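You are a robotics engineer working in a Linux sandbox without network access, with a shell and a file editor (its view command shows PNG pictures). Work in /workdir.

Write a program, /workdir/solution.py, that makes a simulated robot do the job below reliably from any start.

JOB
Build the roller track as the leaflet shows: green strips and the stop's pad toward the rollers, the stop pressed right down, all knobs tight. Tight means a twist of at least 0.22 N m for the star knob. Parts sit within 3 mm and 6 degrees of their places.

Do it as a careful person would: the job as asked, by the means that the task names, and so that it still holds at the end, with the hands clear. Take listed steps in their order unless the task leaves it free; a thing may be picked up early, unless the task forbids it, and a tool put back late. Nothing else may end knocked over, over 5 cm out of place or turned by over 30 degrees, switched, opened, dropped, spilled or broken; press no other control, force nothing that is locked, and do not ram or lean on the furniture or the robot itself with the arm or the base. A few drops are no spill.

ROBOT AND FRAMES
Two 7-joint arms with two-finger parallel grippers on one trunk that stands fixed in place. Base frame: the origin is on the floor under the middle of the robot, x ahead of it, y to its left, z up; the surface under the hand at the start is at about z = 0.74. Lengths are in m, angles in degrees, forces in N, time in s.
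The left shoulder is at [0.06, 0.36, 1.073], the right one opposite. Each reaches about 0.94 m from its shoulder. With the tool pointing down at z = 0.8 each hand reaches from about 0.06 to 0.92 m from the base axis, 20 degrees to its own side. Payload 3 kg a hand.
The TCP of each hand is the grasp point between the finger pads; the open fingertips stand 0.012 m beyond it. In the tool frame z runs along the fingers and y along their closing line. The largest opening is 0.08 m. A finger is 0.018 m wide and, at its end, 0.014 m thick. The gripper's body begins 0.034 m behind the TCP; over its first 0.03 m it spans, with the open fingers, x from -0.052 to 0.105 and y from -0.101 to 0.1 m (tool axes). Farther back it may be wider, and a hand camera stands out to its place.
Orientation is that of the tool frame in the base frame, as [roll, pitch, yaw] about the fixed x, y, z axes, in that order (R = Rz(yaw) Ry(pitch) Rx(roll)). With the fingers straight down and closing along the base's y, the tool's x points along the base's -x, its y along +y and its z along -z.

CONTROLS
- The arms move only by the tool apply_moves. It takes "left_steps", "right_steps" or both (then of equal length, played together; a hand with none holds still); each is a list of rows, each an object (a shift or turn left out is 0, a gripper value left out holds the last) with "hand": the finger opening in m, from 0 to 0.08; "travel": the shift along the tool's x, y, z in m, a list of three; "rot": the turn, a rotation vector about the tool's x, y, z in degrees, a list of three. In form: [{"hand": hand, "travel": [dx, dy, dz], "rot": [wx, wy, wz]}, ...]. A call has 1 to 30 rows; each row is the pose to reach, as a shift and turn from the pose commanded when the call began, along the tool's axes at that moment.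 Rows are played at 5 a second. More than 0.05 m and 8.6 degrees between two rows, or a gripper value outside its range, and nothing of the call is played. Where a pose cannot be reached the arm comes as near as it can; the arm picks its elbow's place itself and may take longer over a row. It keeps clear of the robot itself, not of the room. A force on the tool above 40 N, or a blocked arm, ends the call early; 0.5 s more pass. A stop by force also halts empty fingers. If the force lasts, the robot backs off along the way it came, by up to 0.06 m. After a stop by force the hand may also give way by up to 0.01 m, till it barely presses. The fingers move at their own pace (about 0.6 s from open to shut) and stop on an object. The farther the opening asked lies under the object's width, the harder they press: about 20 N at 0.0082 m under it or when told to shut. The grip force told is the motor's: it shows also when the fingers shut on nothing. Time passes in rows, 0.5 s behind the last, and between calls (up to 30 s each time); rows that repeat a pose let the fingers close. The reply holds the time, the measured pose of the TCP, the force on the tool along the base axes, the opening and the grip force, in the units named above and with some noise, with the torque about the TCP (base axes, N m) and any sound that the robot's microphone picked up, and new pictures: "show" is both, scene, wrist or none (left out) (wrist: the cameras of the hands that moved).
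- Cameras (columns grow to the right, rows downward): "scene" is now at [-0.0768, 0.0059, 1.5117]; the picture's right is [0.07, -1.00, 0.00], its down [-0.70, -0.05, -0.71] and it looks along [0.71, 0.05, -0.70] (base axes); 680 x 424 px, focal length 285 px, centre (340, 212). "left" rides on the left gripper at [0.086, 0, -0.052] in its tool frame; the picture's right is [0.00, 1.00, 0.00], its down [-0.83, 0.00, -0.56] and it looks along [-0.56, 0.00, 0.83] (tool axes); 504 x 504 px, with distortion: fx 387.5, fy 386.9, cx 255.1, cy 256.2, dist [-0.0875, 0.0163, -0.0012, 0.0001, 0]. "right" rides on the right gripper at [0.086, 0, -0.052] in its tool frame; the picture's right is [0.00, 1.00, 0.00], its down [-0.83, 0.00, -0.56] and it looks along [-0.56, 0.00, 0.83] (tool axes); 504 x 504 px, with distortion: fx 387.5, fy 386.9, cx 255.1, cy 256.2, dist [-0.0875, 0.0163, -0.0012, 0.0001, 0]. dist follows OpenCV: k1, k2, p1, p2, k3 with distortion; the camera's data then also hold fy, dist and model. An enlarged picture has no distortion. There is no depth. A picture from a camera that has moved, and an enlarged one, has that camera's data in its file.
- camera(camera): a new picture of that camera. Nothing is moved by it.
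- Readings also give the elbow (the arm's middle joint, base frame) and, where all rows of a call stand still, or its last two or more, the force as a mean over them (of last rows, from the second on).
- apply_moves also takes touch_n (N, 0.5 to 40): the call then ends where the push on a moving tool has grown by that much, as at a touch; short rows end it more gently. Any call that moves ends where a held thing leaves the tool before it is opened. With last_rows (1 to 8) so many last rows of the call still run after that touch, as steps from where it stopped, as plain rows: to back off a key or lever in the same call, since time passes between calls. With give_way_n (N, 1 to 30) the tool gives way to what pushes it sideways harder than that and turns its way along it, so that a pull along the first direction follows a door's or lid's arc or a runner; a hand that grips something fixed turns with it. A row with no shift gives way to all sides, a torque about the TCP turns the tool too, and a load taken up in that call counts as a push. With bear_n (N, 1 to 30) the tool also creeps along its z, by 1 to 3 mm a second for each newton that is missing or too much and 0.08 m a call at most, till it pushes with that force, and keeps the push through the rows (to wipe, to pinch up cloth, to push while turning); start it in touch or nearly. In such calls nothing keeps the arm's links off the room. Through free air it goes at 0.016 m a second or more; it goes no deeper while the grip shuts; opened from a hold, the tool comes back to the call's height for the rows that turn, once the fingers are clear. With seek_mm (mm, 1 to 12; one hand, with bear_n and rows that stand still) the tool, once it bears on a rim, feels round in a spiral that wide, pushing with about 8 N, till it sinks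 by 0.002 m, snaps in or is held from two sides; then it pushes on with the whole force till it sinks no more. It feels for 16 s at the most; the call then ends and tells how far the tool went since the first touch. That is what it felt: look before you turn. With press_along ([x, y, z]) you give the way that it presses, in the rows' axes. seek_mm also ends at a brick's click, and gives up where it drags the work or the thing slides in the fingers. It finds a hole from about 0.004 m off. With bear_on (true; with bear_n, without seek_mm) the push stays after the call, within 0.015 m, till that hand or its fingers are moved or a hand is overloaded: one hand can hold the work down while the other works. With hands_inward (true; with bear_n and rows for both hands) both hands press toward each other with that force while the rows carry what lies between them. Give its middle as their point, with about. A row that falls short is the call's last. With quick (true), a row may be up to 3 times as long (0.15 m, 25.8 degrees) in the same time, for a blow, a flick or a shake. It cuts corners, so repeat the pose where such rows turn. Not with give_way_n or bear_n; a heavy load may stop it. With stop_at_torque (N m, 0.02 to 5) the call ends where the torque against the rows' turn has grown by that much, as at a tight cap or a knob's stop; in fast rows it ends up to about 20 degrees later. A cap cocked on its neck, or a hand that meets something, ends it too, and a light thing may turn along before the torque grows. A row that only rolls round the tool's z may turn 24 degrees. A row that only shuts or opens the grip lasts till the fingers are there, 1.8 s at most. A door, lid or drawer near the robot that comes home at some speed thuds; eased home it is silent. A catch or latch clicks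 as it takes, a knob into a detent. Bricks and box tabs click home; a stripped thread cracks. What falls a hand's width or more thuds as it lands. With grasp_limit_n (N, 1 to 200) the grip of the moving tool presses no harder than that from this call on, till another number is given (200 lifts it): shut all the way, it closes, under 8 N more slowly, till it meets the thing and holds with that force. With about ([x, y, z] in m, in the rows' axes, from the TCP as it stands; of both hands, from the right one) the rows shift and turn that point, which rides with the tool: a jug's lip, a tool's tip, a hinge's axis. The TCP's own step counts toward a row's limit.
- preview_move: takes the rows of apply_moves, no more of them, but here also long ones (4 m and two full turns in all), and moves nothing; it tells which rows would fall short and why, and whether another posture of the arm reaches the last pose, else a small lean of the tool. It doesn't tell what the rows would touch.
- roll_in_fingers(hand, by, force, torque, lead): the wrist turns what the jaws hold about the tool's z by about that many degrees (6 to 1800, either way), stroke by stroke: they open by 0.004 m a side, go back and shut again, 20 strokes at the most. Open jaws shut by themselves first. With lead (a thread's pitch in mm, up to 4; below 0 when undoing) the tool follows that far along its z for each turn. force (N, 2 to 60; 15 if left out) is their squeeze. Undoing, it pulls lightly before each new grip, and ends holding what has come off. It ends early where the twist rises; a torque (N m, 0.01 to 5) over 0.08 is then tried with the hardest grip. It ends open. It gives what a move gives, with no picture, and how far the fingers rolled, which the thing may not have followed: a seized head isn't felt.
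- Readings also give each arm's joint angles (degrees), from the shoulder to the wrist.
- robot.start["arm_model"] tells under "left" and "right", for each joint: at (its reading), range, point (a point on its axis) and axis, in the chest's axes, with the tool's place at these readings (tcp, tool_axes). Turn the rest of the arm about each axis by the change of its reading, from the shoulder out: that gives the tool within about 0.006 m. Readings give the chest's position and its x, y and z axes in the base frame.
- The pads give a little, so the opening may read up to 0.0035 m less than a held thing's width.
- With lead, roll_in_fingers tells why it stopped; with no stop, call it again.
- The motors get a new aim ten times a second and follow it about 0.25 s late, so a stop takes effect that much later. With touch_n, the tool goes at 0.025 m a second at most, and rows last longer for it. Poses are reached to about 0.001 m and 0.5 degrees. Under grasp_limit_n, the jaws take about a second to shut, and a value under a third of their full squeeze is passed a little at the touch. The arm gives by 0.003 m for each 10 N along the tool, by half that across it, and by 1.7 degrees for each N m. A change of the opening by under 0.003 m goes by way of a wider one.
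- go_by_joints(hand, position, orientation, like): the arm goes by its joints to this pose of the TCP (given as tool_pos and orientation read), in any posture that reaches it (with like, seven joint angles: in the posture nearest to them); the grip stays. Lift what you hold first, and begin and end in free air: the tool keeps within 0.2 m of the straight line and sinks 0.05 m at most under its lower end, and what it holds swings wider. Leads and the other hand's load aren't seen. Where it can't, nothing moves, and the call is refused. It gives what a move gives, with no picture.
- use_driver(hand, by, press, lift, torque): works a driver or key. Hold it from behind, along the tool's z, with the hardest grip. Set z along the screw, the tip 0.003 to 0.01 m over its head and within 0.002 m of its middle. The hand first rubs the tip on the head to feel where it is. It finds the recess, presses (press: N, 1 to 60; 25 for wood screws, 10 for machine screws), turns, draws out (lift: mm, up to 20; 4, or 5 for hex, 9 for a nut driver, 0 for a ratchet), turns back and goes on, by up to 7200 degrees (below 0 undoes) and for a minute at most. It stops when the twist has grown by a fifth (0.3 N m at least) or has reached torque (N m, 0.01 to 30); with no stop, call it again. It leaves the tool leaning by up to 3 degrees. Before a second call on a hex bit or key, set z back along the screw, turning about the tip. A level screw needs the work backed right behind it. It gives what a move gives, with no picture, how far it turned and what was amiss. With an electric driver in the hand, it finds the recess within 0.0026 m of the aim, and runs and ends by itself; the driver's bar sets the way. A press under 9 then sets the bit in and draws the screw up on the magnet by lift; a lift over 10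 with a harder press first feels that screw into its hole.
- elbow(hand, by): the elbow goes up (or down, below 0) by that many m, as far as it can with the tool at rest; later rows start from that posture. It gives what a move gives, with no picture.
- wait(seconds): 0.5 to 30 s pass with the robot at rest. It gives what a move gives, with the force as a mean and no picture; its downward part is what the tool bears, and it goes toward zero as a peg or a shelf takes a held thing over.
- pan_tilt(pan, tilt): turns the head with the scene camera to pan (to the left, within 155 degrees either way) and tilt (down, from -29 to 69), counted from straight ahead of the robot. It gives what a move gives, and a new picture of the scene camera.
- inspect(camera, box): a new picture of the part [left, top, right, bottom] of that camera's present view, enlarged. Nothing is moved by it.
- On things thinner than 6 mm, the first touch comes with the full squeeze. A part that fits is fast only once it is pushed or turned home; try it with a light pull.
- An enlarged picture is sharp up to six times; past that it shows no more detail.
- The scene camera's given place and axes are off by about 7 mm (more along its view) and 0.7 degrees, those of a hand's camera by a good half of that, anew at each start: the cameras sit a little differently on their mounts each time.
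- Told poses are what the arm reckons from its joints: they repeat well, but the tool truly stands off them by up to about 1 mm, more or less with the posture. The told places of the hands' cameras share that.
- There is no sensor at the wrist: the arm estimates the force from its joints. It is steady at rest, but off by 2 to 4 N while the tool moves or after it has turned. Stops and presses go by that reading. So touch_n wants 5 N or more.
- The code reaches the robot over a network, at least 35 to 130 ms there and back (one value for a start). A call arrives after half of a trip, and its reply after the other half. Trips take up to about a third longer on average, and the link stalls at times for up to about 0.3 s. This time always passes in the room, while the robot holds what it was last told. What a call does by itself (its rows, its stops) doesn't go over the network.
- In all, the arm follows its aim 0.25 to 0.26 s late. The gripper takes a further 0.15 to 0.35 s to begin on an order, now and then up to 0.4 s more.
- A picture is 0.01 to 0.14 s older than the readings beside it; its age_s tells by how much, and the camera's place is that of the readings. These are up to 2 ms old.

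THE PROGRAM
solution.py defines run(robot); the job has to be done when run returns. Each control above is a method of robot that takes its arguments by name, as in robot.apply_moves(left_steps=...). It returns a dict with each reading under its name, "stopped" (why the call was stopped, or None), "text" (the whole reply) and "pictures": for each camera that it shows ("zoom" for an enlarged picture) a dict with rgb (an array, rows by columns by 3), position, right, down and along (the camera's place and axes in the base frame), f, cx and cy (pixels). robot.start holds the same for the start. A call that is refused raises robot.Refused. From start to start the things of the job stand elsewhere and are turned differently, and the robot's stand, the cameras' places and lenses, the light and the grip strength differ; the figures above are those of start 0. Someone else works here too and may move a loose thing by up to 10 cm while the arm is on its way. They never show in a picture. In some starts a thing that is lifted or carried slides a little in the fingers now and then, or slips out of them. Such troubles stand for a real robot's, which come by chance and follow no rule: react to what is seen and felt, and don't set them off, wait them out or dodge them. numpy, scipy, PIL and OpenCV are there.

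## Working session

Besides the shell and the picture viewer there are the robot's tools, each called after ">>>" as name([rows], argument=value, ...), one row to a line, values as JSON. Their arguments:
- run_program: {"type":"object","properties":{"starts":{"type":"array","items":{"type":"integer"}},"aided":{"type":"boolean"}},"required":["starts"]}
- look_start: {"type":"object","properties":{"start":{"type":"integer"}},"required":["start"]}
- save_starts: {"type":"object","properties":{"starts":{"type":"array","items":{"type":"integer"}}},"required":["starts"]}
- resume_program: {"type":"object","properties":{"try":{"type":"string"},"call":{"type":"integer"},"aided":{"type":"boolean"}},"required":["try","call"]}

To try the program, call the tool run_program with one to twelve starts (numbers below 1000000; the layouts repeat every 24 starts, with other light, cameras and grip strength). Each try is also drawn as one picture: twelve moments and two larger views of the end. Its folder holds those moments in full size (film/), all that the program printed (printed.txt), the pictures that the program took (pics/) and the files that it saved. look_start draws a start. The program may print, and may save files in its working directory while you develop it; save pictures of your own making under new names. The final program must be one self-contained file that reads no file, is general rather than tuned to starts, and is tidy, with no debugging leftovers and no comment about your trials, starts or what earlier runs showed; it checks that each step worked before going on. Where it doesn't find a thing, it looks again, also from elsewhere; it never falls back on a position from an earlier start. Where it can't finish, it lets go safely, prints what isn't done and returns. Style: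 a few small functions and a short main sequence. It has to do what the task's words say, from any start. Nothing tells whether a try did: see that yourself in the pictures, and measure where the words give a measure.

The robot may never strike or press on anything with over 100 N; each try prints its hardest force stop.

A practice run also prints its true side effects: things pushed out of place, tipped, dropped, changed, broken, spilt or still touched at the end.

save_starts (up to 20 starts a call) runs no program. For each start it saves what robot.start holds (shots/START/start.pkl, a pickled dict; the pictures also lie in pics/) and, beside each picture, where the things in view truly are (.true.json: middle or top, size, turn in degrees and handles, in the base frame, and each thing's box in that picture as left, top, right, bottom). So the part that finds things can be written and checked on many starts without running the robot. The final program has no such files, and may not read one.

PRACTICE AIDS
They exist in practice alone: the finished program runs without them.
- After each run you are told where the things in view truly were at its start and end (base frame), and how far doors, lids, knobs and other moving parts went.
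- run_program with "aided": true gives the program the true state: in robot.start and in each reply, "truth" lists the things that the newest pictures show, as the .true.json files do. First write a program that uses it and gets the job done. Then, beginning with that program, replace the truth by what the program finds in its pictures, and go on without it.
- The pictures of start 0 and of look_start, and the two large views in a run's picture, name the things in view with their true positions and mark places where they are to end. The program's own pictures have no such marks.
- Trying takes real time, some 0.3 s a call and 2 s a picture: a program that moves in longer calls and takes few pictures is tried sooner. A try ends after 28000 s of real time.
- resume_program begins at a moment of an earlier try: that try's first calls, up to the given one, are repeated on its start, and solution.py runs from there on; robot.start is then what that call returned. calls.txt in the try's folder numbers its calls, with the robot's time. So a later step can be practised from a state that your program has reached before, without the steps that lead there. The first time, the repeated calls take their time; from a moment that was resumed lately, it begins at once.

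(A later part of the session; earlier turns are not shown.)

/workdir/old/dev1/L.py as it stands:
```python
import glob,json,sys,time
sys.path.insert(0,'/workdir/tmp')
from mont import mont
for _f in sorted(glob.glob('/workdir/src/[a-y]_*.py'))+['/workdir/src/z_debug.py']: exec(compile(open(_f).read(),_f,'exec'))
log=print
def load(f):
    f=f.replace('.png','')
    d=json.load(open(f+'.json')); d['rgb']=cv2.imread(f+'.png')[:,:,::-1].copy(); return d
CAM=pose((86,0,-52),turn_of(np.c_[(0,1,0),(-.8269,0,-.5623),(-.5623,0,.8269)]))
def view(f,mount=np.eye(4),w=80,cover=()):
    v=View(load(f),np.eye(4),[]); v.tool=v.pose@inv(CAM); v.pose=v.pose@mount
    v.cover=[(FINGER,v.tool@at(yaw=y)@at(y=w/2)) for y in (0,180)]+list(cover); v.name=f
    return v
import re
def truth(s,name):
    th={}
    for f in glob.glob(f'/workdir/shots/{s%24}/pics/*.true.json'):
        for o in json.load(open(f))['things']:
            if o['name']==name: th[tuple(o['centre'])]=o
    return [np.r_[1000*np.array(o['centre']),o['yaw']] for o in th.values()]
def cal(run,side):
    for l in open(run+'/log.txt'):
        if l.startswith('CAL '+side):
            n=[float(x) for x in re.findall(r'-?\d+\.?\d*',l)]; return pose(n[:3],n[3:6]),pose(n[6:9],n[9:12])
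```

```bash
cd /workdir && cat src/f_steps.py
```

```text
# ---------------------------------------------------------------- the steps

STOP_SEAT = at(0, -190, 36)


def fit_roller(hand, part, slot):
    """The hand leans no more than its reach demands, and brings the roller in over the frame's end, lined up."""
    seat = at(0, slot, 40)
    holds = [pose(turn=(-hand.sign * (lean - 8) / 4.5, 0, 0)) @ grip((-lean, 0, 2.5), 0, lean) for lean in range(8, 40, 2)]
    holds = [G for G in holds if hand.reaches(at(x=4) @ seat @ G)]
    alike = [at(yaw=yaw) @ pose(turn=(roll, 0, 0)) for yaw in (0, 180) for roll in (0, 9, -9)]
    take(hand, part, lambda T: [T @ turn @ G for G in holds for turn in alike])
    hand.held = min(hand.held @ alike, key=lambda held: norm(turn_of(holds[0] @ held)))
    y = spot(hand.pose)[1]
    set_down(hand, seat, 20, [(0, 200 * np.sign(y))] * bool(abs(y) > 200))
    let_go(hand)
    confirm([hand], part, seat)


def pass_stop(left):
    """Stand the stop on the near bar, where the right hand gets at it."""
    take(left, END_STOP, lambda T: [T @ grip((0, 4, 42), yaw, lean) for yaw, lean in ((180, -10), (180, -20), (0, 28))])
    set_down(left, END_STOP.spare, 8, tolerance=2)
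    let_go(left)


def fit_stop(right):
    take(right, END_STOP, lambda T: [T @ grip((0, 4, 42))])
    set_down(right, at(z=3) @ STOP_SEAT, 16, push=16)
    let_go(right)


def press_stop(right):
    right.move(STOP_SEAT @ grip((0, 0, 100)), STOP_SEAT @ grip((0, 0, 80)), width=0, hold=3)
    lower([right], 14, 4)
    right.move(hold=12, bear_n=28)
    right.shift(z=20)
    right.move(aim(apply(STOP_SEAT, (0, 0, 40)), 150, -40, 0), width=80, hold=1)
    confirm([right], END_STOP, STOP_SEAT, 1.5)


def fit_near_rail(right, left):
    seat = at(-79, 0, 50, -90)
    take(right, GUIDE_RAIL, lambda T: [T @ grip((x, 3, 17)) for x in (0, 12, -12, 24, -24)])
    left.swing(aim((-79, 200, 130), 220, 90, 0))
    left.move(aim((-79, 150, 85), 220, 90, 0), width=80)
    set_down(right, seat, 33, [(-200, 0)] * bool(spot(right.pose)[0] < -150), [left])
    let_go(right)
    confirm([right, left], GUIDE_RAIL, seat)


def pass_far_rail(left):
    """No hand reaches the middle of the far rail's place: lay the rail on the rollers, where both get at its ends."""
    def grips(T):
        return [T @ grip((x, 3, 17), 180) for x in (0, 12, -12, 24, -24)]

    T = left_at[GUIDE_RAIL.name] = next(find(left, GUIDE_RAIL, grips), at())
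    if spot(T)[2] < 45 or not upright(T):
        take(left, GUIDE_RAIL, grips)
        set_down(left, at(-28, 55, 54.5, 84), 10, [(-250, 120)], tolerance=3)
        let_go(left)
    return left_at[GUIDE_RAIL.name]


def end_grip(hand, out):
    """Tool pose, in the far rail's axes, with the outer fingertip of the open hand at the rail's end."""
    return grip((hand.sign * (156 + out), 0, 11), -90, 28) @ pose(turn=(-16 * hand.sign, 0, 0)) @ at(0, 40 * hand.sign, -12)


def pinch_rail(hands, T):
    """Press the rail that lies near T between the two hands, and tell its pose."""
    for hand in hands:
        hand.swing(at(z=130) @ T @ end_grip(hand, 40))
    play({hand: [at(z=70) @ T @ end_grip(hand, 10)] for hand in hands}, hold=1)
    T = left_at[GUIDE_RAIL.name] = measure(hands, GUIDE_RAIL, T, LYING)
    play({hand: [at(z=30) @ T @ end_grip(hand, 8)] for hand in hands})
    check(lower(hands, 30, 10) < 5, "the fingers don't get to the rail's ends")
    play({hand: [T @ end_grip(hand, -10)] for hand in hands}, step=2, hold=2)
    return T


def thread_rail(hands, T, seat):
    """Carry the pinched rail from T over its studs, line its holes up with them and lower it."""
    def misses(height):
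        T = measure(hands, GUIDE_RAIL, left.pose @ left.held, (3, 3, 3, 1, 2, 1))
        left.held = inv(left.pose) @ T
        return apply(at(z=height) @ seat, holes) - apply(T, holes)

    left, holes = hands[0], [(112 * hand.sign, 0, 0) for hand in hands]
    across = at(*spot(seat), yaw_of(seat) - yaw_of(T)) @ at(*-spot(T))
    play({hand: [at(z=34) @ hand.pose, at(z=38) @ across @ hand.pose] for hand in hands}, step=4, turn=2, hold=1)
    left.held = inv(left.pose) @ at(z=38) @ seat
    for _ in range(3):
        for _ in range(6):
            shifts = misses(32)
            if abs(shifts).max() < 0.6:
                break
            shifts[:, 1] = shifts[:, 1].mean()
            play({hand: [pose(shift) @ hand.pose] for hand, shift in zip(hands, shifts)}, step=2, hold=1)
        play({hand: [at(z=-8) @ hand.pose] for hand in hands}, step=1.5, hold=1)
        if (misses(27)[:, 2] > 0).all():
            return lower(hands, 17)
    raise Trouble("the rail doesn't go onto its studs")


def fit_far_rail(*hands):
    T, seat = pinch_rail(hands, pass_far_rail(hands[0])), at(79, 0, 50, 90)
    way_back = {hand: [at(z=36) @ hand.pose, at(z=3) @ hand.pose] for hand in hands}
    try:
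        thread_rail(hands, T, seat)
    except Trouble:
        play(way_back, step=4, turn=2)
        raise
    finally:
        play({hand: [at(y=18 * hand.sign) @ hand.pose, at(-20, 18 * hand.sign, 50) @ hand.pose] for hand in hands}, step=5, hold=1)
    confirm(hands, GUIDE_RAIL, seat)


def take_knob(hand, least_lean):
    """Each finger lies on two of the knob's six lobes."""
    ways = [(150, 0), (200, 0), (100, 0)] + [(yaw, lean) for lean in (35, 45) for yaw in (10, 45, -20)]
    take(hand, STAR_KNOB, lambda T: [T @ grip((0, 0, 16 + lean / 12), 60 * round((yaw * hand.sign - yaw_of(T)) / 60), lean)
                                     for yaw, lean in ways if lean >= least_lean])


def detour(hand, x, y):
    """Places on a knob's way to the left half that keep it off the rollers, between which it would be lost."""
    end = y if x < 0 else 250
    return [place for place in ((-180, -280), (-180, end), (x, end)) if y >= 0 and place[1] > spot(hand.pose)[1] + 40]


def pass_knob(right):
    """Put a knob down before the frame, where the left hand gets at it."""
    take_knob(right, 0)
    G = grip((0, 0, spot(inv(right.held))[2]), 180 * round(yaw_of(right.pose) / 180), lean_of(right.pose))
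    put_down(right, *[at(x, y) @ G for x, y in detour(right, -180, 0)], STAR_KNOB.spare @ G)


def wrist_range(hand, lean):
    """The yaw at which a stroke on a knob begins, and how far it can go with this lean of the hand."""
    return (23 - 17 * hand.sign, 46) if lean > 10 else (75 + 70 * hand.sign, 150)


def stroke(hand, start, angle):
    """Grip the knob, turn it clockwise, let go and go back."""
    hand.move(hand.pose, turned(hand.pose, -angle), width=0, stop_at_torque=0.5)
    hand.part = None
    hand.move(hand.pose, turned(hand.pose, wrap(yaw_of(start) - yaw_of(hand.pose))), width=46)
    hand.move(start)


def start_knob(hand, stud, lean):
    take_knob(hand, lean)
    yaw, sweep = wrist_range(hand, lean_of(hand.pose))
    set_down(hand, stud @ at(z=7.5, yaw=yaw - yaw_of(inv(hand.held))), 6, detour(hand, *spot(stud)[:2]), tolerance=0.8)
    del left_at[STAR_KNOB.name]
    stroke(hand, hand.pose, sweep)
    see_knob(hand, stud @ at(z=7))


def see_knob(hand, T):
    """The pose of a knob on its stud, near T but turned any way."""
    seen = refit([hand.look()], STAR_KNOB, T, (0.7, 0.7, 3, 0.5, 0.5, 20))
    check(norm(spot(seen - T)[:2]) < 3, "the knob isn't on its stud")
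    return at(*spot(T)[:2], spot(seen)[2], yaw_of(seen))


def tighten_knob(hand, stud, lean):
    """Turn the knob till it is down on the rail and, twice running, stays behind the fingers at their hardest grip."""
    yaw, sweep = wrist_range(hand, lean)
    start = stud @ grip((0, 0, 19), yaw, lean)
    hand.travel(start, width=46)
    hand.move(start, hold=1)
    T, stayed = see_knob(hand, stud @ at(z=4)), 0
    for _ in range(3600 // sweep):
        angle = 30 if stayed else sweep
        count = 300 // sweep if spot(T - stud)[2] > 2.5 and not stayed else 1
        for _ in range(count):
            stroke(hand, start, angle)
        before, T = T, see_knob(hand, turned(T, -count * angle))
        stayed = stayed + 1 if abs(wrap(yaw_of(T) - yaw_of(before), 60)) < 4 else 0
        if stayed == 2:
            break
    check(stayed == 2 and spot(T - stud)[2] < 3.5, "the knob isn't down and tight")
    TRACK.add(KNOB, T)
    hand.shift(z=40)


# ---------------------------------------------------------------- the job

def back_off(hand):
    """Put back what the hand holds, or note about where it was lost, and take the hand away."""
    if hand.part and hand.width > 10:
        with suppress(Trouble):
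            return put_down(hand, hand.source)
    if hand.part:
        x, y, _ = spot(hand.source + hand.pose) / 2
        left_at[hand.part.name] = at(x, y, yaw=yaw_of(hand.source @ hand.held))
    let_go(hand)


def attempt(hands, step, *arguments):
    """Do a step with the other hand out of the way; try it anew if it doesn't work."""
    busy = [hand for hand in hands if any(hand is argument for argument in arguments)]
    for tries_left in range(3, -1, -1):
        try:
            for hand in hands:
                if hand not in busy or len(busy) > 1:
                    hand.rest()
            return step(*arguments)
        except (Trouble, hands[0].robot.Refused) as trouble:
            print(f"{step.__name__}: {trouble}")
            for hand in busy:
                with suppress(Trouble):
                    back_off(hand)
            if not tries_left:
                raise


def job(left, right):
    steps = [(find_frame, right), (find_frame, left),
             (fit_roller, left, STEEL_ROLLER, 84), (fit_roller, left, STEEL_ROLLER, 140),
             (fit_roller, right, STEEL_ROLLER, 28), (fit_roller, right, STEEL_ROLLER, -28),
             (fit_roller, left, BRAKE_ROLLER, -84), (fit_roller, right, STEEL_ROLLER, -140),
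             (pass_stop, left), (fit_stop, right), (press_stop, right),
             (fit_far_rail, left, right), (fit_near_rail, right, left), (pass_knob, right)]
    for x, bringer, turner in (79, left, left), (-79, right, right), (-79, right, left), (79, right, right):
        stud, lean = at(x, 112 * turner.sign, 70), 35 * (x > 0)
        steps += [(start_knob, bringer, stud, lean if bringer is turner else 35), (tighten_knob, turner, stud, lean)]
    return steps


def run(robot):
    hands = Hand(robot, "left"), Hand(robot, "right")
    steps = job(*hands)
    try:
        while steps:
            attempt(hands, *steps[0])
            del steps[0]
        print("The roller track is built.")
    except (Trouble, robot.Refused):
        print("Not done:", ", ".join(dict.fromkeys(step.__name__ for step, *_ in steps)))
    for hand in hands:
        with suppress(Trouble, robot.Refused):
            hand.rest()
```

```bash
cd /workdir && ls dev runs | head -120 && cat dev/data.py dev/ed.py dev/resume.sh dev/lost.sh && cat dev/kn dev/lb
```

```text
dev:
L.py
base.py
base2.py
build.sh
cal0.py
core0.py
data.py
ed.py
fit0.py
framedims.py
frames24.py
h0.py
h1.py
kn
lb
lbQ
leaf.py
lg
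lost.sh
m1.py
m10.py
m11.py
m2.py
m3.py
m4.py
m5.py
m6.py
m7.py
m8.py
m9.py
mock.py
partdims.py
pm
resume.sh
t1.py
t2.py
t20.py
t21.py
t22.py
t23.py
t24.py
t25.py
t26.py
t27.py
t28.py
t29.py
t30.py
t31.py
t32.py
t33.py
t34.py
t35.py
t36.py
t37.py
t38.py
t39.py
t40.py
t41.py
t42.py
t43.py
t44.py
t45.py
t46.py
t47.py
t48.py
t49.py
util.py

runs:
003_start0
004_start0
005_start0
006_start11
006_start4
006_start6
006_start8
007_start0
008_start0
009_start0
010_start0
011_start0
012_start0
013_start0
014_start0
015_start0
016_start0
017_start0
018_start0
019_start0
020_start0
021_start1
021_start12
021_start13
021_start16
021_start19
021_start2
021_start21
021_start22
021_start3
021_start5
021_start7
021_start9
022_start3
023_start10
023_start3
023_start5
024_start25
024_start26
024_start29
024_start31
024_start34
024_start35
024_start37
024_start39
024_start40
024_start43
024_start45
024_start47
025_start50
"""all recorded looks: run, call, kind, part, pose, quality, the built parts at that time"""
import L,copy
from L import *
P={p.name:p for p in (STEEL_ROLLER,BRAKE_ROLLER,END_STOP,GUIDE_RAIL,STAR_KNOB)}
def tab_of(run):
    rows=[json.loads(l) for l in open(run+'/views.txt')]
    pics=[f for f in sorted(glob.glob(run+'/pics/*.png'),key=lambda f:int(os.path.basename(f).split('_')[0])) if not os.path.basename(f).startswith('000')]
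    if len(pics)>len(rows): pics=pics[-len(rows):]
    return {int(n[:4]):(f,np.array(F),np.array(M),np.array(Q),w,n) for (n,F,M,Q,w),f in zip(rows,pics)}
BARE=copy.deepcopy(TRACK.__dict__)
def set_track(run,call):
    st=[s for s in map(json.loads,open(run+'/states.txt')) if s['call']<call][-1]
    TRACK.__dict__.update(copy.deepcopy(BARE))
    for n,T in st['built']:
        T=np.array(T); x,y,z=spot(T)
        TRACK.add(getattr(L,n),{'ROLLER':at(0,28*round(y/28),40),'STOP':STOP_SEAT,'RAIL':at(79*np.sign(x),0,50,90*np.sign(x)),'KNOB':T}[n])
def R(r): return glob.glob('/workdir/runs/'+r.replace('_','_start'))[0]
def get(r,call): set_track(R(r),call); return V(tab_of(R(r)),call)
def seen(pattern):
    for run in sorted(glob.glob('/workdir/runs/'+pattern)):
        lines=open(run+'/log.txt').read().split('\n')
        for i,l in enumerate(lines):
            m=re.match(r'\s+seen (\d+)_. ([a-z ]+) \[(.*?)\](-?\d+):(\S+)',l)
            if m: yield run.split('/')[-1].replace('start',''),int(m[1]),P[m[2]],at(*map(float,m[3].split()),float(m[4])),float(m[5]),any('fit take' in x or 'fit grasp' in x for x in lines[i:i+5]) and not any('seen' in x for x in lines[i+1:i+4])
def centre(v):
    e,d=spot(v.pose),v.pose[:3,2]; return e-d*e[2]/d[2]
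def show(found,n=3): return ' '.join(f'{vs(spot(T),0)}{yaw_of(T):.0f} up{vs(T[2,:3],2)}:{q:.2f}' for T,q in found[:n])
def fits(pattern,shape='KNOB'):
    for run in sorted(glob.glob('/workdir/runs/'+pattern)):
        for l in open(run+'/log.txt'):
            m=re.match(rf'\s+fit (\w+) (\d+)_. {shape} n\d+ d \[(.*?)\] \[(.*?)\] at \[(.*?)\] \[(.*?)\] q (\S+)',l)
            if m:
                d,dr,p,r=[np.array(m[i].split(),float) for i in (3,4,5,6)]; T=pose(p,r); T0=pose(p-d,turn_of(inv(pose(turn=dr))@T))
                yield run.split('/')[-1].replace('start',''),int(m[2]),m[1],T0,T,float(m[7])
from functools import lru_cache
tab_of=lru_cache(None)(tab_of)
def raw(r,c): return V(tab_of(R(r)),c)
def tile(items,cols=5,size=320,half=26):
    ims=[]
    for v,sh,T,txt in items:
        m=apply(T,sh.middle); k=size/2/(half*v.lens[0,0]/norm(m-spot(v.pose))); u=v.project(m)
        A=np.array([[k,0,size/2-k*u[0]],[0,k,size/2-k*u[1]]]); im=cv2.warpAffine(v.image,A,(size,size),flags=cv2.INTER_CUBIC); im=(255*(im.clip(0,255)/255)**.65).astype(np.uint8)[:,:,::-1].copy()
        Q=apply(T,v.outline(sh,T)[0])
        for p in v.project(Q[v.shows(Q)])*k+A[:,2]: cv2.circle(im,tuple((p*16).astype(int).tolist()),16,(0,0,255),-1,cv2.LINE_AA,4)
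        cv2.putText(im,txt,(3,14),0,.45,(0,255,255),1); ims.append(im)
    ims+=[0*ims[0]]*(-len(ims)%cols); cv2.imwrite('/workdir/tmp/m.jpg',np.vstack([np.hstack(ims[i:i+cols]) for i in range(0,len(ims),cols)]))
import re,glob
def _find(a):
    fs=[f for f in glob.glob('/workdir/src/[a-y]_*.py') if a in open(f).read()]; assert len(fs)==1,(a,fs); return fs[0]
def sub(a,b):
    f=_find(a); s=open(f).read(); open(f,'w').write(s.replace(a,b))
def redef(name,new):
    f=_find(f'\ndef {name}('); s=open(f).read(); m=re.search(rf'^def {name}\(.*\n(?:(?: .*)?\n)*',s,re.M)
    open(f,'w').write((s[:m.start()]+(new.strip('\n')+'\n\n\n' if new else '')+s[m.end():]).rstrip('\n')+'\n')
#!/bin/bash
# resume.sh RUNDIR STEP [UNTIL] [extra files]  -> builds solution.py, prints the call to resume at
cd /workdir
python3 - "$1" "$2" "${3:-99}" <<'P'
import json,sys
s=[x for x in map(json.loads,open(f'runs/{sys.argv[1]}/states.txt')) if x['step']==int(sys.argv[2])][0]
open('tmp/resume.py','w').write(f'\nRESUME={s!r}\nUNTIL={sys.argv[3]}\n'); print('call',s['call'])
P
dev/build.sh tmp/resume.py "${@:4}"
#!/bin/bash
# lost.sh RUNDIR OLDSTEP NEWSTEP UNTIL CALL HANDINDEX PART X Y : resume right after a loss
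cd /workdir
python3 - "$@" <<'P'
import json,sys
r,old,new,until,call,h,part,x,y=sys.argv[1:]
s=[x for x in map(json.loads,open(f'runs/{r}/states.txt')) if x['step']==int(old)][0]; s['step']=int(new); s['call']=int(call); s['left_at']={}
open('tmp/resume.py','w').write(f'''
RESUME={s!r}
UNTIL={until}
def PRE(*hands):
    h=hands[{h}]; h.part,h.source,h.held={part},grip(({x},{y},20)),grip(); back_off(h)
''')
P
dev/build.sh tmp/resume.py
#!/usr/bin/env python3
# knob summary: kn RUN STEP [last n]
import sys,re,glob,numpy as np
on=False; rows=[]; prev=None; mv=None
for l in open(glob.glob(f'/workdir/runs/{sys.argv[1]}')[0]+'/log.txt'):
    if l.startswith('STEP'): on=l.split()[1]==sys.argv[2]
    if not on: continue
    if l.startswith('TROUBLE'): rows.append('\n'+l[:50]+'\n')
    m=re.search(r'#(\d+).*yaw (\S+) .* F \[(.*?)\] M \[(.*?)\] w (\S+)',l)
    if m and float(m[5])<36: mv=f"#{m[1]} F{np.linalg.norm([float(x) for x in m[3].split()]):.0f} M{m[4].split()[2]}"+('T' if 'TWIST' in l else '')
    m=re.search(r'see_knob.* at \[(.*?)\] \[(.*?)\] q (\S+)',l)
    if m:
        y=float(m[2].split()[2]); d=None if prev is None else (prev-y+5)%60-5; prev=y
        rows.append(f"{mv} z{m[1].split()[2]} d{d if d is None else round(d)} q{m[3][1:]} |"); mv=None
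print(len(rows),*rows[-int(sys.argv[3]) if len(sys.argv)>3 else 0:])
#!/usr/bin/env python3
# brief log: lb RUN first_call last_call [x: no moves]
import sys,re,glob
a,b=int(sys.argv[2]),int(sys.argv[3]); call=0; moves=len(sys.argv)<5
for l in open(glob.glob(f'/workdir/runs/{sys.argv[1]}')[0]+'/log.txt'):
    m=re.search(r'#(\d+)|(\d{4})_[lr]|call (\d+)',l)
    if m: call=int(next(g for g in m.groups() if g))
    if not a<=call<=b: continue
    l=re.sub(r' +',' ',l.rstrip()); l=re.sub(r'-0\.0\b','0',l); l=re.sub(r'\.0\b','',l)
    if l.startswith(' fit'): print(l.replace(' fit measure','  m').replace(' fit ','  ')[:170])
    elif l.startswith(' #'):
        if moves or 'TOUCH' in l or 'stopped' in l: print(re.sub(r' q \[.*?\]| M \[.*?\]|yaw |lean ','',l)[:170] if 'Q' not in sys.argv[0] else re.sub('yaw |lean ','',l)[:220])
    else: print(l[:135])
```

```bash
cd /workdir && cat dev/t47.py dev/t48.py dev/t49.py dev/t44.py; cat dev/pm
```

```text
from data import *
prev=None; rows=[]
for r,c,k,T0,T,q in fits('029*'):
    if k=='grasp':
        v=raw(r,c); Tg,qg=L._fit([v],KNOB,T,(2,2,1,.3,.3,1),7); held=inv(v.tool)@Tg; held=at(y=-apply(held,KNOB.middle)[1])@held
    if k=='measure' and prev=='grasp':
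        v=raw(r,c); T0=v.tool@held; out=[]
        for sp in (2,1,2,.3,.3,.3),(3,1.5,3,1,4,1):
            T1,q1=L._fit([v],KNOB,T0,sp,7,v.tool); out.append((T1,q1,f'{vs(spot(inv(v.tool)@T1)-spot(held))} {vs(turn_of(inv(v.tool)@T1@inv(held)),0)} {q1:.2f}'))
        rows.append((out[0][1],v,out[0][0],f'{r[4:]}:{c} lean {lean_of(v.tool):.0f} g{qg:.2f} | {out[0][2]} | {out[1][2]}'))
    prev=k
rows.sort(key=lambda r:r[0])
for r in rows[:16]+rows[16::4]: print(r[3])
tile([(v,KNOB,T,t[:7]+f' {q:.2f}') for q,v,T,t in rows[:12]],6,260)
from data import *
from multiprocessing import Pool
TR=[('029_79',287,700,(678,-374,753)),('029_82',352,420,(640,7,753)),('029_82',339,343,(842,244,751)),('029_80',506,513,(709,-201,756)),('029_77',298,352,(953,177,756)),('025_56',495,500,(650,-322,751)),('025_70',620,625,(864,-244,751)),('029_79',610,614,(646,-276,751)),('029_80',492,494,(694,-414,751))]
jobs=[]
for r,a,b,p in TR:
    p=np.array(p)-(827,12,740); poses=[]
    for c in sorted(tab_of(R(r))):
        if a<=c<=b and re.search(f'seen {c:04d}',open(R(r)+'/log.txt').read()):
            v=get(r,c)
            if v.shows(p[None])[0] and all(norm(spot(v.pose)-q)>15 for q in poses) and (v.pose[2,3]>300 or norm(v.project(p)-255)<90): jobs.append((r,c,p)); poses.append(spot(v.pose))
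def do(j):
    r,c,p=j; v=get(r,c); t=time.time(); far=v.pose[2,3]>300; K=STAR_KNOB; e,d=spot(v.pose),v.pose[:3,2]
    f=L._recognise(v,K,centre(v),290,12,K.rests) if far else L._recognise(v,K,e-d*(e[2]-12)/d[2],40,4,K.rests)
    st=[o[:3]-(827,12,740) for o in truth(int(r[4:]),'star knob')]; s=''
    for T,q in f[:8]:
        m=apply(T,KNOB.middle); tl=np.degrees(np.arccos(T[2,2].clip(-1,1)))
        if norm(v.project(m)-v.project(p))<18: s+=f' **{q:.2f} t{tl:.0f} e{norm(m-p):.0f}**'
        elif min(norm(m-o) for o in st)<8: s+=f' k{q:.2f}'
        elif m[0]<150: s+=f' {q:.2f}'
    return f'{r}:{c} {"far" if far else "NEAR"} hid{TRACK.hides(e,p[None])[0]:d} {time.time()-t:.0f}s'+s
if __name__=='__main__':
    for s in Pool(2).imap(do,jobs): print(s,flush=True)
from data import *
items=[]; out=[]
for r,c,x,y,t in ('029_79',288,236,280,58),('029_79',293,255,255,58),('029_82',353,233,227,58),('029_82',363,255,255,58),('029_82',358,255,255,58),('029_80',509,448,275,155):
    c=min(tab_of(R(r)),key=lambda k:abs(k-c)); v=raw(r,c); S=KNOB.rests((0,),(t,0,0))[1]
    ray=v.pose[:3,:3]@inv(v.lens)@(x,y,1); x,y,_=spot(v.pose)-ray*(v.pose[2,3]-13)/ray[2]
    T,q=max((L._fit([v],KNOB,T,(4,4,4,9,9,9),6) for yaw in range(0,360,20) for sp in (0,30) for T in search(v,KNOB,at(x,y,0,yaw)@S@at(yaw=sp),24,[0],2,1)),key=lambda f:f[1])
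    T,q=L._fit([v],KNOB,T,(4,4,4,9,9,9),6); out.append((r,c,T))
    items.append((v,KNOB,T,f'{r}:{c} {q:.2f} {vs(T[2,:3],2)} {vs(apply(T,KNOB.middle),0)}'))
tile(items,3,420); pickle.dump(out,open('../tmp/fallen.pkl','wb'))
from data import *
for run in sorted(glob.glob('/workdir/runs/'+sys.argv[1])):
    s=[s for s in map(json.loads,open(run+'/states.txt'))][2]
    print(run[-3:],*[f'{vs(spot(np.array(f))-(827,12,740))} {vs(turn_of(np.array(f)),2)} m{vs(spot(np.array(m)))}' for f,m in s['cal']],sep=' | ')
#!/usr/bin/env python3
# montage of raw pictures: pm cols scale RUN:call ...
import sys,glob,os,cv2,numpy as np,json
cols,sc=int(sys.argv[1]),float(sys.argv[2]); ims=[]
for a in sys.argv[3:]:
    r,c,*box=a.split(':'); d=glob.glob(f'/workdir/runs/{r.replace("_","_start")}')[0]
    names=[json.loads(l)[0] for l in open(d+'/views.txt')]
    pics=[f for f in sorted(glob.glob(d+'/pics/*.png'),key=lambda f:int(os.path.basename(f).split('_')[0])) if not os.path.basename(f).startswith('000')]
    o=c.endswith('o'); c=int(c.rstrip('o')); i=int(np.argmin([abs(int(n[:4])-c) for n in names]))
    im=cv2.imread(f'{d}/o_{names[i]}.jpg' if o else pics[i-len(names)])
    if box: x,y,h=(np.array(box[0].split(','),float)*len(im)/504).astype(int); im=im[max(y-h,0):y+h,max(x-h,0):x+h]
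    im=cv2.resize(im,(int(504*sc),)*2,interpolation=cv2.INTER_CUBIC); cv2.putText(im,a,(3,14),0,.45,(0,255,255),1); ims.append(im)
ims+=[0*ims[0]]*(-len(ims)%cols)
cv2.imwrite('/workdir/tmp/m.jpg',np.vstack([np.hstack(ims[i:i+cols]) for i in range(0,len(ims),cols)]))
```

```bash
cd /workdir && grep -c . runs/029_start72/log.txt; for s in 72 73 74 75 76 77 78 79 80 81 82 83; do echo "== $s: $(grep TROUBLE runs/029_start$s/log.txt | cut -c9-60 | tr '\n' ';' | cut -c1-520)"; done; dev/lb 029_start73 255 300 | cut -c1-150
```

```text
831
== 72: 185 stopped in row 8 (right hand): the held thing le;292 the knob isn't seen where it should be;747 the knob isn't seen where it should be;
== 73: 
== 74: 
== 75: 
== 76: 
== 77: 294 the knob isn't seen where it should be;
== 78: 495 the knob isn't seen where it should be;
== 79: 72 stopped in row 7 (right hand): the held thing lef;284 stopped in row 9 (right hand): the held thing le;284 the knob has slipped out;604 stopped in row 22 (right hand): the held thing l;
== 80: 489 stopped in row 11 (right hand): the held thing l;505 stopped in row 19 (right hand): the held thing l;520 the knob isn't seen where it should be;
== 81: 189 the rail isn't seen where it should be;228 the rail isn't seen where it should be;
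== 82: 300 the knob isn't seen where it should be;335 the knob isn't seen where it should be;
== 83: 210 the rail isn't seen where it should be;227 the rail has moved;243 the rail has moved;260 the fingers don't hold the rail;
  m 0255_r RAIL n2 d [0.5 0.4 0.3] [0.1 0.1 0.2] at [-78.4 0.2 83.1] [-0.2 0.1 -90.1] q 0.86 F[-0.6 0.3 0.1]0.64 F[0 -0.1 -0.1]0.57
 #257 r 447.9 [-75.8 0.4 81.8] -89.9 0.4 F [-0.9 -3.5 -2.5] w 27.4 23.4 TOUCH
 #258 r 450.3 [-75.8 0.9 67.3] -89.8 0.4 F [-0.5 -3.3 1.1] w 27.4 23
  m 0259_r RAIL n2 d [-0.4 -0.4 -0.1] [0.6 0.2 -0.2] at [-79.3 -0.6 50] [-0.1 0.5 -90.1] q 0.70 F[0 0.3 0.1]0.80 F[-0.1 0.2 -0.1]0.47
 #261 r 453.1 [-75.8 0.9 67.5] -89.8 0.4 F [0.7 0.3 1.8] w 37.4 0.1
 #262 r 454.7 [-75.7 1.3 126.3] -89.8 0.5 F [-0.3 0.7 0.8] w 37.4 0.2
  m 0263_r RAIL n2 d [0.4 0.2 -0.3] [0 0 0.1] at [-78.6 0.2 49.7] [0 0.1 -89.9] q 0.69 F[-0.8 0.2 -0.2]0.67 F[-0.1 0.1 0.1]0.69
STEP 13 pass_knob right call 264 10:08:15
 #265 l 457.5 [-200.7 400.7 260.4] 90 0.1 F [0.1 -0.6 0.8] w 80 0.1
 #266 r 458.9 [-76 1.4 199.8] -89.7 0.5 F [-0.1 0.8 -2.3] w 80 0
 #267 r 461.4 [-89.8 -348.4 331.3] -90.1 24.8 F [0.7 -1.4 -0.1] w 80 0.1
 seen 0268_r knob [-123.9 -371.2 -0.4]167:0.88 [-128.7 -461.7 -0.2]-123:0.76 [-240 -457.5 -0.2]-121:0.66 [79.1 -481.6 -0.3]-164:0.64
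 #269 r 470.9 [-240.6 -460.3 102] -121.2 5.5 F [-1.3 -0.7 -0.2] w 80 0.1
 seen 0270_r knob [-239.3 -456.9 -1.2]-4:0.67
 #271 r 473.3 [-240 -457.1 59.5] -123.5 0.4 F [-0.1 -0.8 -0.7] w 46.9 0
 #272 r 475.6 [-239.7 -456.1 14.6] -123.5 0.4 F [0.1 0.8 -1.9] w 46.9 0.1
  grasp 0273_r KNOB n2 d [-0.2 0 0.7] [0 0 -0.2] at [-239.4 -456.9 -0.5] [0 0 -3.7] q 0.56
 #274 r 477.1 [-239.6 -456.7 15] -123.4 0 F [-0.3 1.9 -1.8] w 32.5 22.9
 #275 r 483.1 [-179.5 0 34.3] -179.8 0.1 F [-0.6 0.5 -4.8] w 32.5 22.9
 #276 r 484.6 [-179.2 -0.2 14.9] -179.8 0.1 F [-0.9 0.1 1.5] w 32.5 23.3
 #277 r 486 [-179.2 -0.2 14.9] -179.8 0.1 F [-1.3 0.1 0.8] w 42.6 0.1
 #278 r 487.5 [-179.6 0 74] -179.8 0.1 F [-0.8 -0.4 -0.4] w 42.6 0
STEP 14 start_knob left call 278 10:09:12
 #279 r 488.7 [-179 0.5 200.1] -179.9 0.2 F [2.2 0.2 2.1] w 80 0
 #280 r 492.1 [-199.6 -399.9 259.3] -90.1 0.1 F [1.4 1.3 6.3] w 80 0.1
 #281 l 497.1 [-222.6 -1.2 88.8] -0.4 35.1 F [-1.3 -0.7 -0.5] w 80 0
 seen 0282_l knob [-181 0.9 -1]-60:0.90
 #283 l 499.8 [-181.3 1.3 62.8] 0.7 35 F [-0.6 -0.2 0] w 46.9 0
 #284 l 502.2 [-180.9 0.8 18] 0.7 35 F [-1.1 2 1.6] w 46.9 0.1
  grasp 0285_l KNOB n2 d [-0.6 -0.2 0.7] [0 0 0] at [-181.5 0.6 -0.3] [0 0 -59.8] q 0.56
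 #286 l 504.1 [-180.8 1.1 17.9] 0.7 35 F [-1.5 0.3 0.7] w 32.7 22.7
 #287 l 510.7 [80.5 145 115.6] 5.9 34.9 F [-2.2 1.6 0.7] w 32.7 23.3
 #288 l 512.1 [80.1 111.2 121] 5.9 34.9 F [-1.5 1.8 2] w 32.7 22.8
  m 0289_l KNOB n8 d [0.8 0.1 1.1] [0 -0.2 0.1] at [80.2 111.2 103.8] [0 -0.2 -54.6] q 0.53 F[-0.4 -0.3 -0.8]0.67
 #290 l 514.3 [79 112.4 101] 5.9 34.9 F [0.1 -1.1 1.1] w 32.7 23.3
  m 0291_l KNOB n4 d [0 -0.3 -0.3] [-0.1 0.4 0.1] at [79 112.2 83.5] [-0.3 0.1 -54.5] q 0.54 F[-0.7 -0.6 -0.6]0.59
 #292 l 516.5 [79.1 112.1 95.4] 5.9 35 F [-1.8 0.9 1.5] w 32.5 22.8 TOUCH
  m 0293_l KNOB n24 d [-0.2 0.2 0.1] [0 0 0.2] at [78.9 112 78] [-0.3 0 -54.3] q 0.46 F[-0.4 -0.2 -0.4]0.53
 #294 l 519.7 [78.9 110.8 95.3] -40.2 34.8 F [-1 -2.1 0] w 32.5 22.7
 #295 l 522 [79.2 111.5 95.2] 6.1 34.7 F [0.2 -0.9 -1.4] w 46.5 0.2
 #296 l 522.8 [79.7 112.3 95.4] 5.9 35.2 F [1.5 2.2 -1.6] w 46.5 0
  see_knob 0297_l KNOB n10 d [-0.4 -0.1 0.4] [-0.1 -0.1 20.8] at [78.6 111.9 77.4] [-0.1 -0.1 20.8] q 0.51
STEP 15 tighten_knob left call 297 10:10:16
 #298 l 524.4 [78.1 112.5 88.6] 5.9 35 F [-0.2 -0.2 -2.1] w 46.5 0
 #299 l 525.4 [79.3 111.1 88.7] 5.9 35 F [1 0 -3] w 46.5 0.1
  see_knob 0300_l KNOB n26 d [-0.2 -0.2 3.7] [-0.4 -0.3 20.5] at [78.8 111.8 77.7] [-0.4 -0.3 20.5] q 0.45
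```

```bash
cd /workdir && for a in "72 278 293" "77 280 295" "82 286 301" "78 480 496" "80 512 521" "72 735 748"; do set -- $a; echo "== $1"; dev/lb 029_start$1 $2 $3 | cut -c1-135; done
```

```text
== 72
  m 0278_r RAIL n2 d [-0.2 -0.5 -0.2] [-0.2 0.4 -0.1] at [-78.9 -0.2 49.4] [-0.9 0.7 -90.2] q 0.67 F[0 0 -0.2]0.80 F[-0.5 0.6 0.6]0.43
 #280 r 541.8 [-76.2 0 65.5] -89.7 0 F [1.2 0.2 -0.1] w 37.4 0.1
 #281 r 543.3 [-76.1 0.4 125.6] -89.7 0 F [-0.6 0.6 -1.9] w 37.4 0.1
  m 0282_r RAIL n2 d [0.6 0.1 -0.7] [0 0 0] at [-78.4 0.1 49.3] [0 0 -90] q 0.61 F[-0.3 -0.5 0.1]0.73 F[-0.3 0.5 0.5]0.60
STEP 13 pass_knob right call 283 10:15:23
 #284 l 546.7 [-199.3 398.3 260.1] 90 0.1 F [1.3 2.8 -2.9] w 79.5 0.1
 #285 r 548.2 [-76.7 0.5 200.3] -89.7 0.4 F [0.1 -0.8 -0.2] w 79.8 0.1
 #286 r 550.7 [-89.6 -348.9 332.4] -90.1 24.9 F [1.7 -0.1 0] w 79.8 0
 seen 0287_r knob [-42.6 -446.2 -0.3]-14:0.83 [-165.6 -445.5 -0.2]-29:0.79 [75.1 -460.1 0]88:0.67 [-124 -520.3 -0.3]151:0.66
 #288 r 559.5 [-166 -447.5 100.3] -148.8 5.3 F [-0.8 -1.2 -1.3] w 79.8 0.1
 seen 0289_r knob [-165 -446 -0.5]-148:0.71
 #290 r 562 [-165.4 -446.4 60.3] -147.7 0.2 F [-0.4 -3 -1] w 46.7 0.1
 #291 r 564.4 [-165.6 -446.3 15] -147.7 0.2 F [0.2 0.4 0.2] w 46.7 0.1
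TROUBLE 292 the knob isn't seen where it should be
  grasp 0292_r KNOB n80 d [2.9 -5.9 1.5] [-0.3 -0.2 0.5] at [-162.2 -451.8 1] [0.1 -0.5 -147.4] q 0.05
 #293 r 567.6 [-165.7 -446.1 15] -147.7 0.2 F [0.2 0.5 0.3] w 50.8 0.1
== 77
 #280 l 526.3 [76.7 109.9 100.8] 6.7 44.9 F [-0.1 -0.4 1] w 32.2 41.7
  m 0281_l KNOB n42 d [-0.3 -0.1 0] [-0.2 1 -0.1] at [78.2 111.8 83.4] [-0.2 1 5.8] q 0.38 F[-0.8 -0.5 0.2]0.55
 #282 l 528.8 [77.5 110 101.1] 6.5 46 F [-0.3 -0.9 0.9] w 32.2 42
  m 0283_l KNOB n44 d [-0.2 -0.6 1] [-0.9 1.2 0.6] at [79.2 111.3 84.8] [-0.8 1.1 6.4] q 0.38 F[-0.6 -0.3 0.1]0.57
 #284 l 531.1 [76.7 110.9 99.9] 5.7 47.1 F [0.6 -1.6 -0.2] w 32.2 42
  m 0285_l KNOB n42 d [0.2 0.6 -0.9] [-0.2 -0.6 -0.1] at [78.9 112.9 82.8] [-0.7 -0.5 5.8] q 0.38 F[-1.1 -0.5 0.2]0.51
 #286 l 533.4 [76.6 110.5 99.6] 4.8 46.8 F [1.3 -0.4 0.1] w 32.2 42.3
  m 0287_l KNOB n46 d [0.2 -0.5 0.6] [0 -1 -1.1] at [78.9 112.4 83.1] [0.1 -1.1 4.8] q 0.37 F[-0.7 -0.6 0.1]0.45
 #288 l 535.5 [77.4 109.2 100.1] 5.6 45.8 F [0.4 -0.4 -0.3] w 32.2 41.9
 #289 l 536.9 [77.9 109.2 96.9] 5.6 45.9 F [-1.1 0.8 7.5] w 32.2 41.3
  m 0290_l KNOB n54 d [-1 0.4 -1.3] [1.2 2.3 -0.1] at [78.9 111.4 79] [1.6 2 5.6] q 0.34 F[-0.8 -0.4 0]0.58
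 #291 l 540.1 [77.3 108.6 96.7] -39.9 46 F [-2.3 1.2 4.7] w 32 40.6
 #292 l 542.9 [77.6 109.8 93.3] 5.6 46.1 F [-0.7 -1.5 -0.2] w 46 0.1
 #293 l 543.7 [77.9 109.8 97.5] 5.9 45.6 F [0.2 -0.8 -1.2] w 46 0
TROUBLE 294 the knob isn't seen where it should be
  see_knob 0294_l KNOB n80 d [-1.8 -0.3 -1] [-0.3 -1.6 34.5] at [77.2 111.7 76] [-0.3 -1.6 34.5] q 0.10
 #295 l 546.8 [77.8 109.6 97.1] 5.9 45.6 F [0.2 -1 -1.3] w 50 0.1
== 82
 #286 l 555.7 [79.3 112.5 122.2] 6.1 35.3 F [3 1.3 -0.6] w 32.4 36.2
  m 0287_l KNOB n32 d [0.8 0.3 0.1] [0.8 -0.3 0.2] at [78.9 112.8 104.1] [1.3 0 -53.4] q 0.43 F[-0.4 -0.8 -0.4]0.47
 #288 l 558.6 [80.2 112.6 102.2] 6.3 34.5 F [1.6 0.1 0.6] w 32.4 37.3
  m 0289_l KNOB n52 d [0.3 -1.1 -0.1] [-1.4 -1.3 1.3] at [79.8 111.5 84] [-0.6 -1.7 -52.5] q 0.35 F[-0.6 -0.6 -0.4]0.37
 #290 l 561.3 [79.2 113.2 101.1] 4.1 33.3 F [1.1 0.2 1.5] w 32.4 37.4
  m 0291_l KNOB n42 d [-0.5 0.2 0.2] [-0.2 2.2 0] at [77.9 112.6 83.1] [-1.5 1.9 -53.8] q 0.39 F[-0.6 -0.7 -0.5]0.39
 #292 l 563.9 [79.6 112.1 101.3] 4.1 35.5 F [2.3 1 -0.2] w 32.4 36.7
  m 0293_l KNOB n48 d [-0.4 -0.3 -0.1] [-0.1 2.3 -0.8] at [78.5 111.3 83.2] [-1.3 2.1 -54.6] q 0.36 F[-0.5 -0.4 -0.4]0.43
 #294 l 566.1 [79.6 112.6 102] 4.6 38.2 F [2.6 0.8 -2] w 32.4 37
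  m 0295_l KNOB n46 d [0.4 0.3 0.2] [1.8 -1.9 0] at [79.8 112.2 84] [2.7 -1.2 -54.1] q 0.37 F[-0.4 -0.5 -0.3]0.45
 #296 l 568.4 [79.2 112.9 102.3] 6.2 35.8 F [1.7 1.4 -1.9] w 32.4 35.8
  m 0297_l KNOB n38 d [0.2 1 -0.1] [1.7 -1.2 -0.3] at [78.8 112.9 84.2] [2.1 -0.3 -54] q 0.40 F[-0.4 -0.6 -0.5]0.44
 #298 l 570.9 [80.3 113.2 100.3] 7.6 34.3 F [1.4 1.1 -0.2] w 32.3 36.4
 #299 l 572.3 [80.7 113.1 96] 7.5 34.4 F [-3.3 2.3 4.2] w 32 35
TROUBLE 300 the knob isn't seen where it should be
  m 0300_l KNOB n80 d [1.2 0.7 3.2] [2.4 3.9 6.2] at [81.1 113.2 81.2] [0.4 4.8 -47.4] q 0.25 F[-0.9 -0.8 -0.5]0.44
 #301 l 578.6 [-180.5 -0.2 35.2] 0.6 35.1 F [-1.9 -1 2.2] w 32 35.9
== 78
 #480 l 855.9 [79.7 112.2 89.1] 5.3 34.8 F [-0.6 -0.4 0.6] w 46.2 0.1
 #481 l 856.7 [79.1 111.3 88.6] 6.2 35.3 F [-0.3 -0.5 0.5] w 46.2 0.1
  see_knob 0482_l KNOB n14 d [-0.5 0.8 -0.1] [0.1 -0.2 29.4] at [78.5 112.8 70.2] [0.2 -0.1 -22.6] q 0.51
 #483 l 858.5 [78.2 111.1 127.7] 6.2 35.2 F [0 1.8 2.5] w 46.2 0.1
STEP 16 start_knob right call 483 10:18:48
 #484 l 859.7 [78.7 111.8 200.1] 6.2 35.2 F [-0.5 0.7 -0.2] w 79.9 0.1
 #485 l 863 [-200.4 399.7 259.9] 90.1 0.1 F [1.7 2.7 -1.2] w 79.9 0
 #486 r 864.8 [-89.5 -349.8 332.2] -89.9 24.7 F [-3.3 0.2 -2.3] w 79.9 0
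 seen 0487_r knob [-42.4 -477.3 -0.2]164:0.81 [62.9 -429.3 -0.2]43:0.68 [-172.8 -487.5 -0.2]90:0.65
 #488 r 872 [-173.2 -489.6 100.9] -150.4 5.2 F [-1.6 0.4 0.7] w 79.9 0.1
 seen 0489_r knob [-171.8 -488 0.5]-91:0.72
 #490 r 874.4 [-172.4 -487.8 61] -150.8 0.2 F [-2.4 -0.1 -1] w 47 0
 #491 r 876.8 [-172.1 -487.8 16.9] -150.8 0.2 F [1.4 -0.3 -1.6] w 47 0
  grasp 0492_r KNOB n2 d [-0.1 -0.3 0.2] [0 0 -0.1] at [-171.9 -488.3 0.7] [0 0 -91.1] q 0.61
 #493 r 878.3 [-172.1 -487.7 16.9] -150.8 0.2 F [0.6 0.1 -0.4] w 32.6 28.1
 #494 r 884.5 [-77.7 -112.5 120.5] 4.7 0.6 F [-0.7 0.9 -1.3] w 32.2 28.1
TROUBLE 495 the knob isn't seen where it should be
  m 0495_r KNOB n80 d [-4.7 0.6 -3.1] [-0.9 5.1 -0.8] at [-82.3 -111.8 101.2] [2.4 4.6 63.6] q 0.21 F[0.4 -0.7 0.3]0.57
 #496 r 891.9 [-171.9 -488.4 39] -150.6 0.7 F [2.3 -2.2 1.1] w 32.2 27.8
== 80
 seen 0512_r knob [36.9 -342.2 -0.3]-134:0.69 [-61 -500.1 -0.3]-88:0.62
 #513 r 955.9 [-5 -332.5 89.3] -14.5 35.3 F [-1.5 2 3] w 80.1 0
 seen 0514_r knob [35.7 -341.2 -1.5]167:0.87
 #515 r 958.8 [36 -341.5 61.8] -12.9 34.8 F [-2 2.3 1.1] w 46.9 0.1
 #516 r 961.3 [35.3 -340.7 17.8] -12.9 34.8 F [1.9 0.5 -0.5] w 46.9 0.2
  grasp 0517_r KNOB n24 d [0 -0.2 0.4] [-0.4 0 0.3] at [35.7 -341.4 -1.1] [-0.1 0.5 167.3] q 0.46
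 #518 r 963.6 [35.3 -340.7 17.7] -12.9 34.8 F [1.5 0.4 -0.6] w 33.3 23.5
 #519 r 967.6 [-79.6 -112.6 122.2] 40.1 34.9 F [0.8 -1.3 -0.4] w 32.5 22.8
TROUBLE 520 the knob isn't seen where it should be
  m 0520_r KNOB n80 d [0.8 1.1 2.9] [0.5 3.5 6.2] at [-78.4 -111.2 106.2] [-3.7 1.9 -133.3] q 0.22 F[0 0.9 -0.1]0.66
 #521 r 973.7 [35.9 -340.4 37.3] -12.7 34.5 F [1.4 0.2 0.9] w 32.5 23.2
== 72
 #735 r 1480.3 [75.2 -459 17.7] -34.1 35.1 F [-1.9 0.2 1.8] w 33.1 39.9
 #736 r 1485.1 [79.2 -112.4 122.6] 40 34.7 F [-1.7 1.5 1.2] w 33.1 40.1
  m 0737_r KNOB n38 d [-1.3 -1.5 2.4] [-6.5 6.9 -0.7] at [77.9 -113.7 106.7] [-3.6 9.1 38.8] q 0.41 F[0.2 0.2 -0.5]0.77
 #738 r 1488.2 [77.9 -113 99.4] 39.9 44.4 F [-2.7 0.1 0.2] w 33.1 39.9
  m 0739_r KNOB n24 d [-0.3 -0.6 1.2] [-2.8 2.2 -1] at [78.4 -113.1 84.7] [-1.7 3.1 38.1] q 0.46 F[0.2 0.9 -0.7]0.70
 #740 r 1490.3 [78.2 -112.1 98.3] 40.9 47.9 F [-1.2 1.1 0.6] w 33.1 40.3
  m 0741_r KNOB n40 d [-0.5 -0.1 -0.2] [-0.7 1 -0.1] at [78.8 -111.6 83.4] [-0.4 1.2 39.5] q 0.39 F[0.3 1.1 -0.8]0.70
 #742 r 1493.5 [78.3 -112.4 98.3] 41.1 48.1 F [-0.7 -2.6 2.6] w 33.1 39.5 TOUCH
  m 0743_r KNOB n42 d [-0.8 -0.2 -0.2] [-0.4 2.7 0] at [78.2 -112.1 83.2] [0.1 3.6 39.5] q 0.39 F[0.3 1 -0.8]0.70
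 #744 r 1496.8 [78.3 -112.6 98.7] -4.7 47.8 F [-0.3 0.3 0.6] w 33.1 39.8
 #745 r 1499 [78.2 -112.1 98.5] 41.5 47.7 F [-1.3 1.7 0.6] w 46.1 0.2 {'heard': 'thud'}
 #746 r 1499.8 [78.3 -112.5 98.2] 40.8 48.2 F [-0.2 1.2 1.3] w 46.1 0
TROUBLE 747 the knob isn't seen where it should be
  see_knob 0747_r KNOB n80 d [-0.8 0.3 1.4] [0.5 -0.3 20.9] at [78.2 -111.7 78.4] [0.5 -0.3 20.9] q 0.09
 #748 r 1502.4 [78.3 -112.4 98.2] 40.8 48.2 F [-0.3 1.2 1.7] w 49.9 0.2
```

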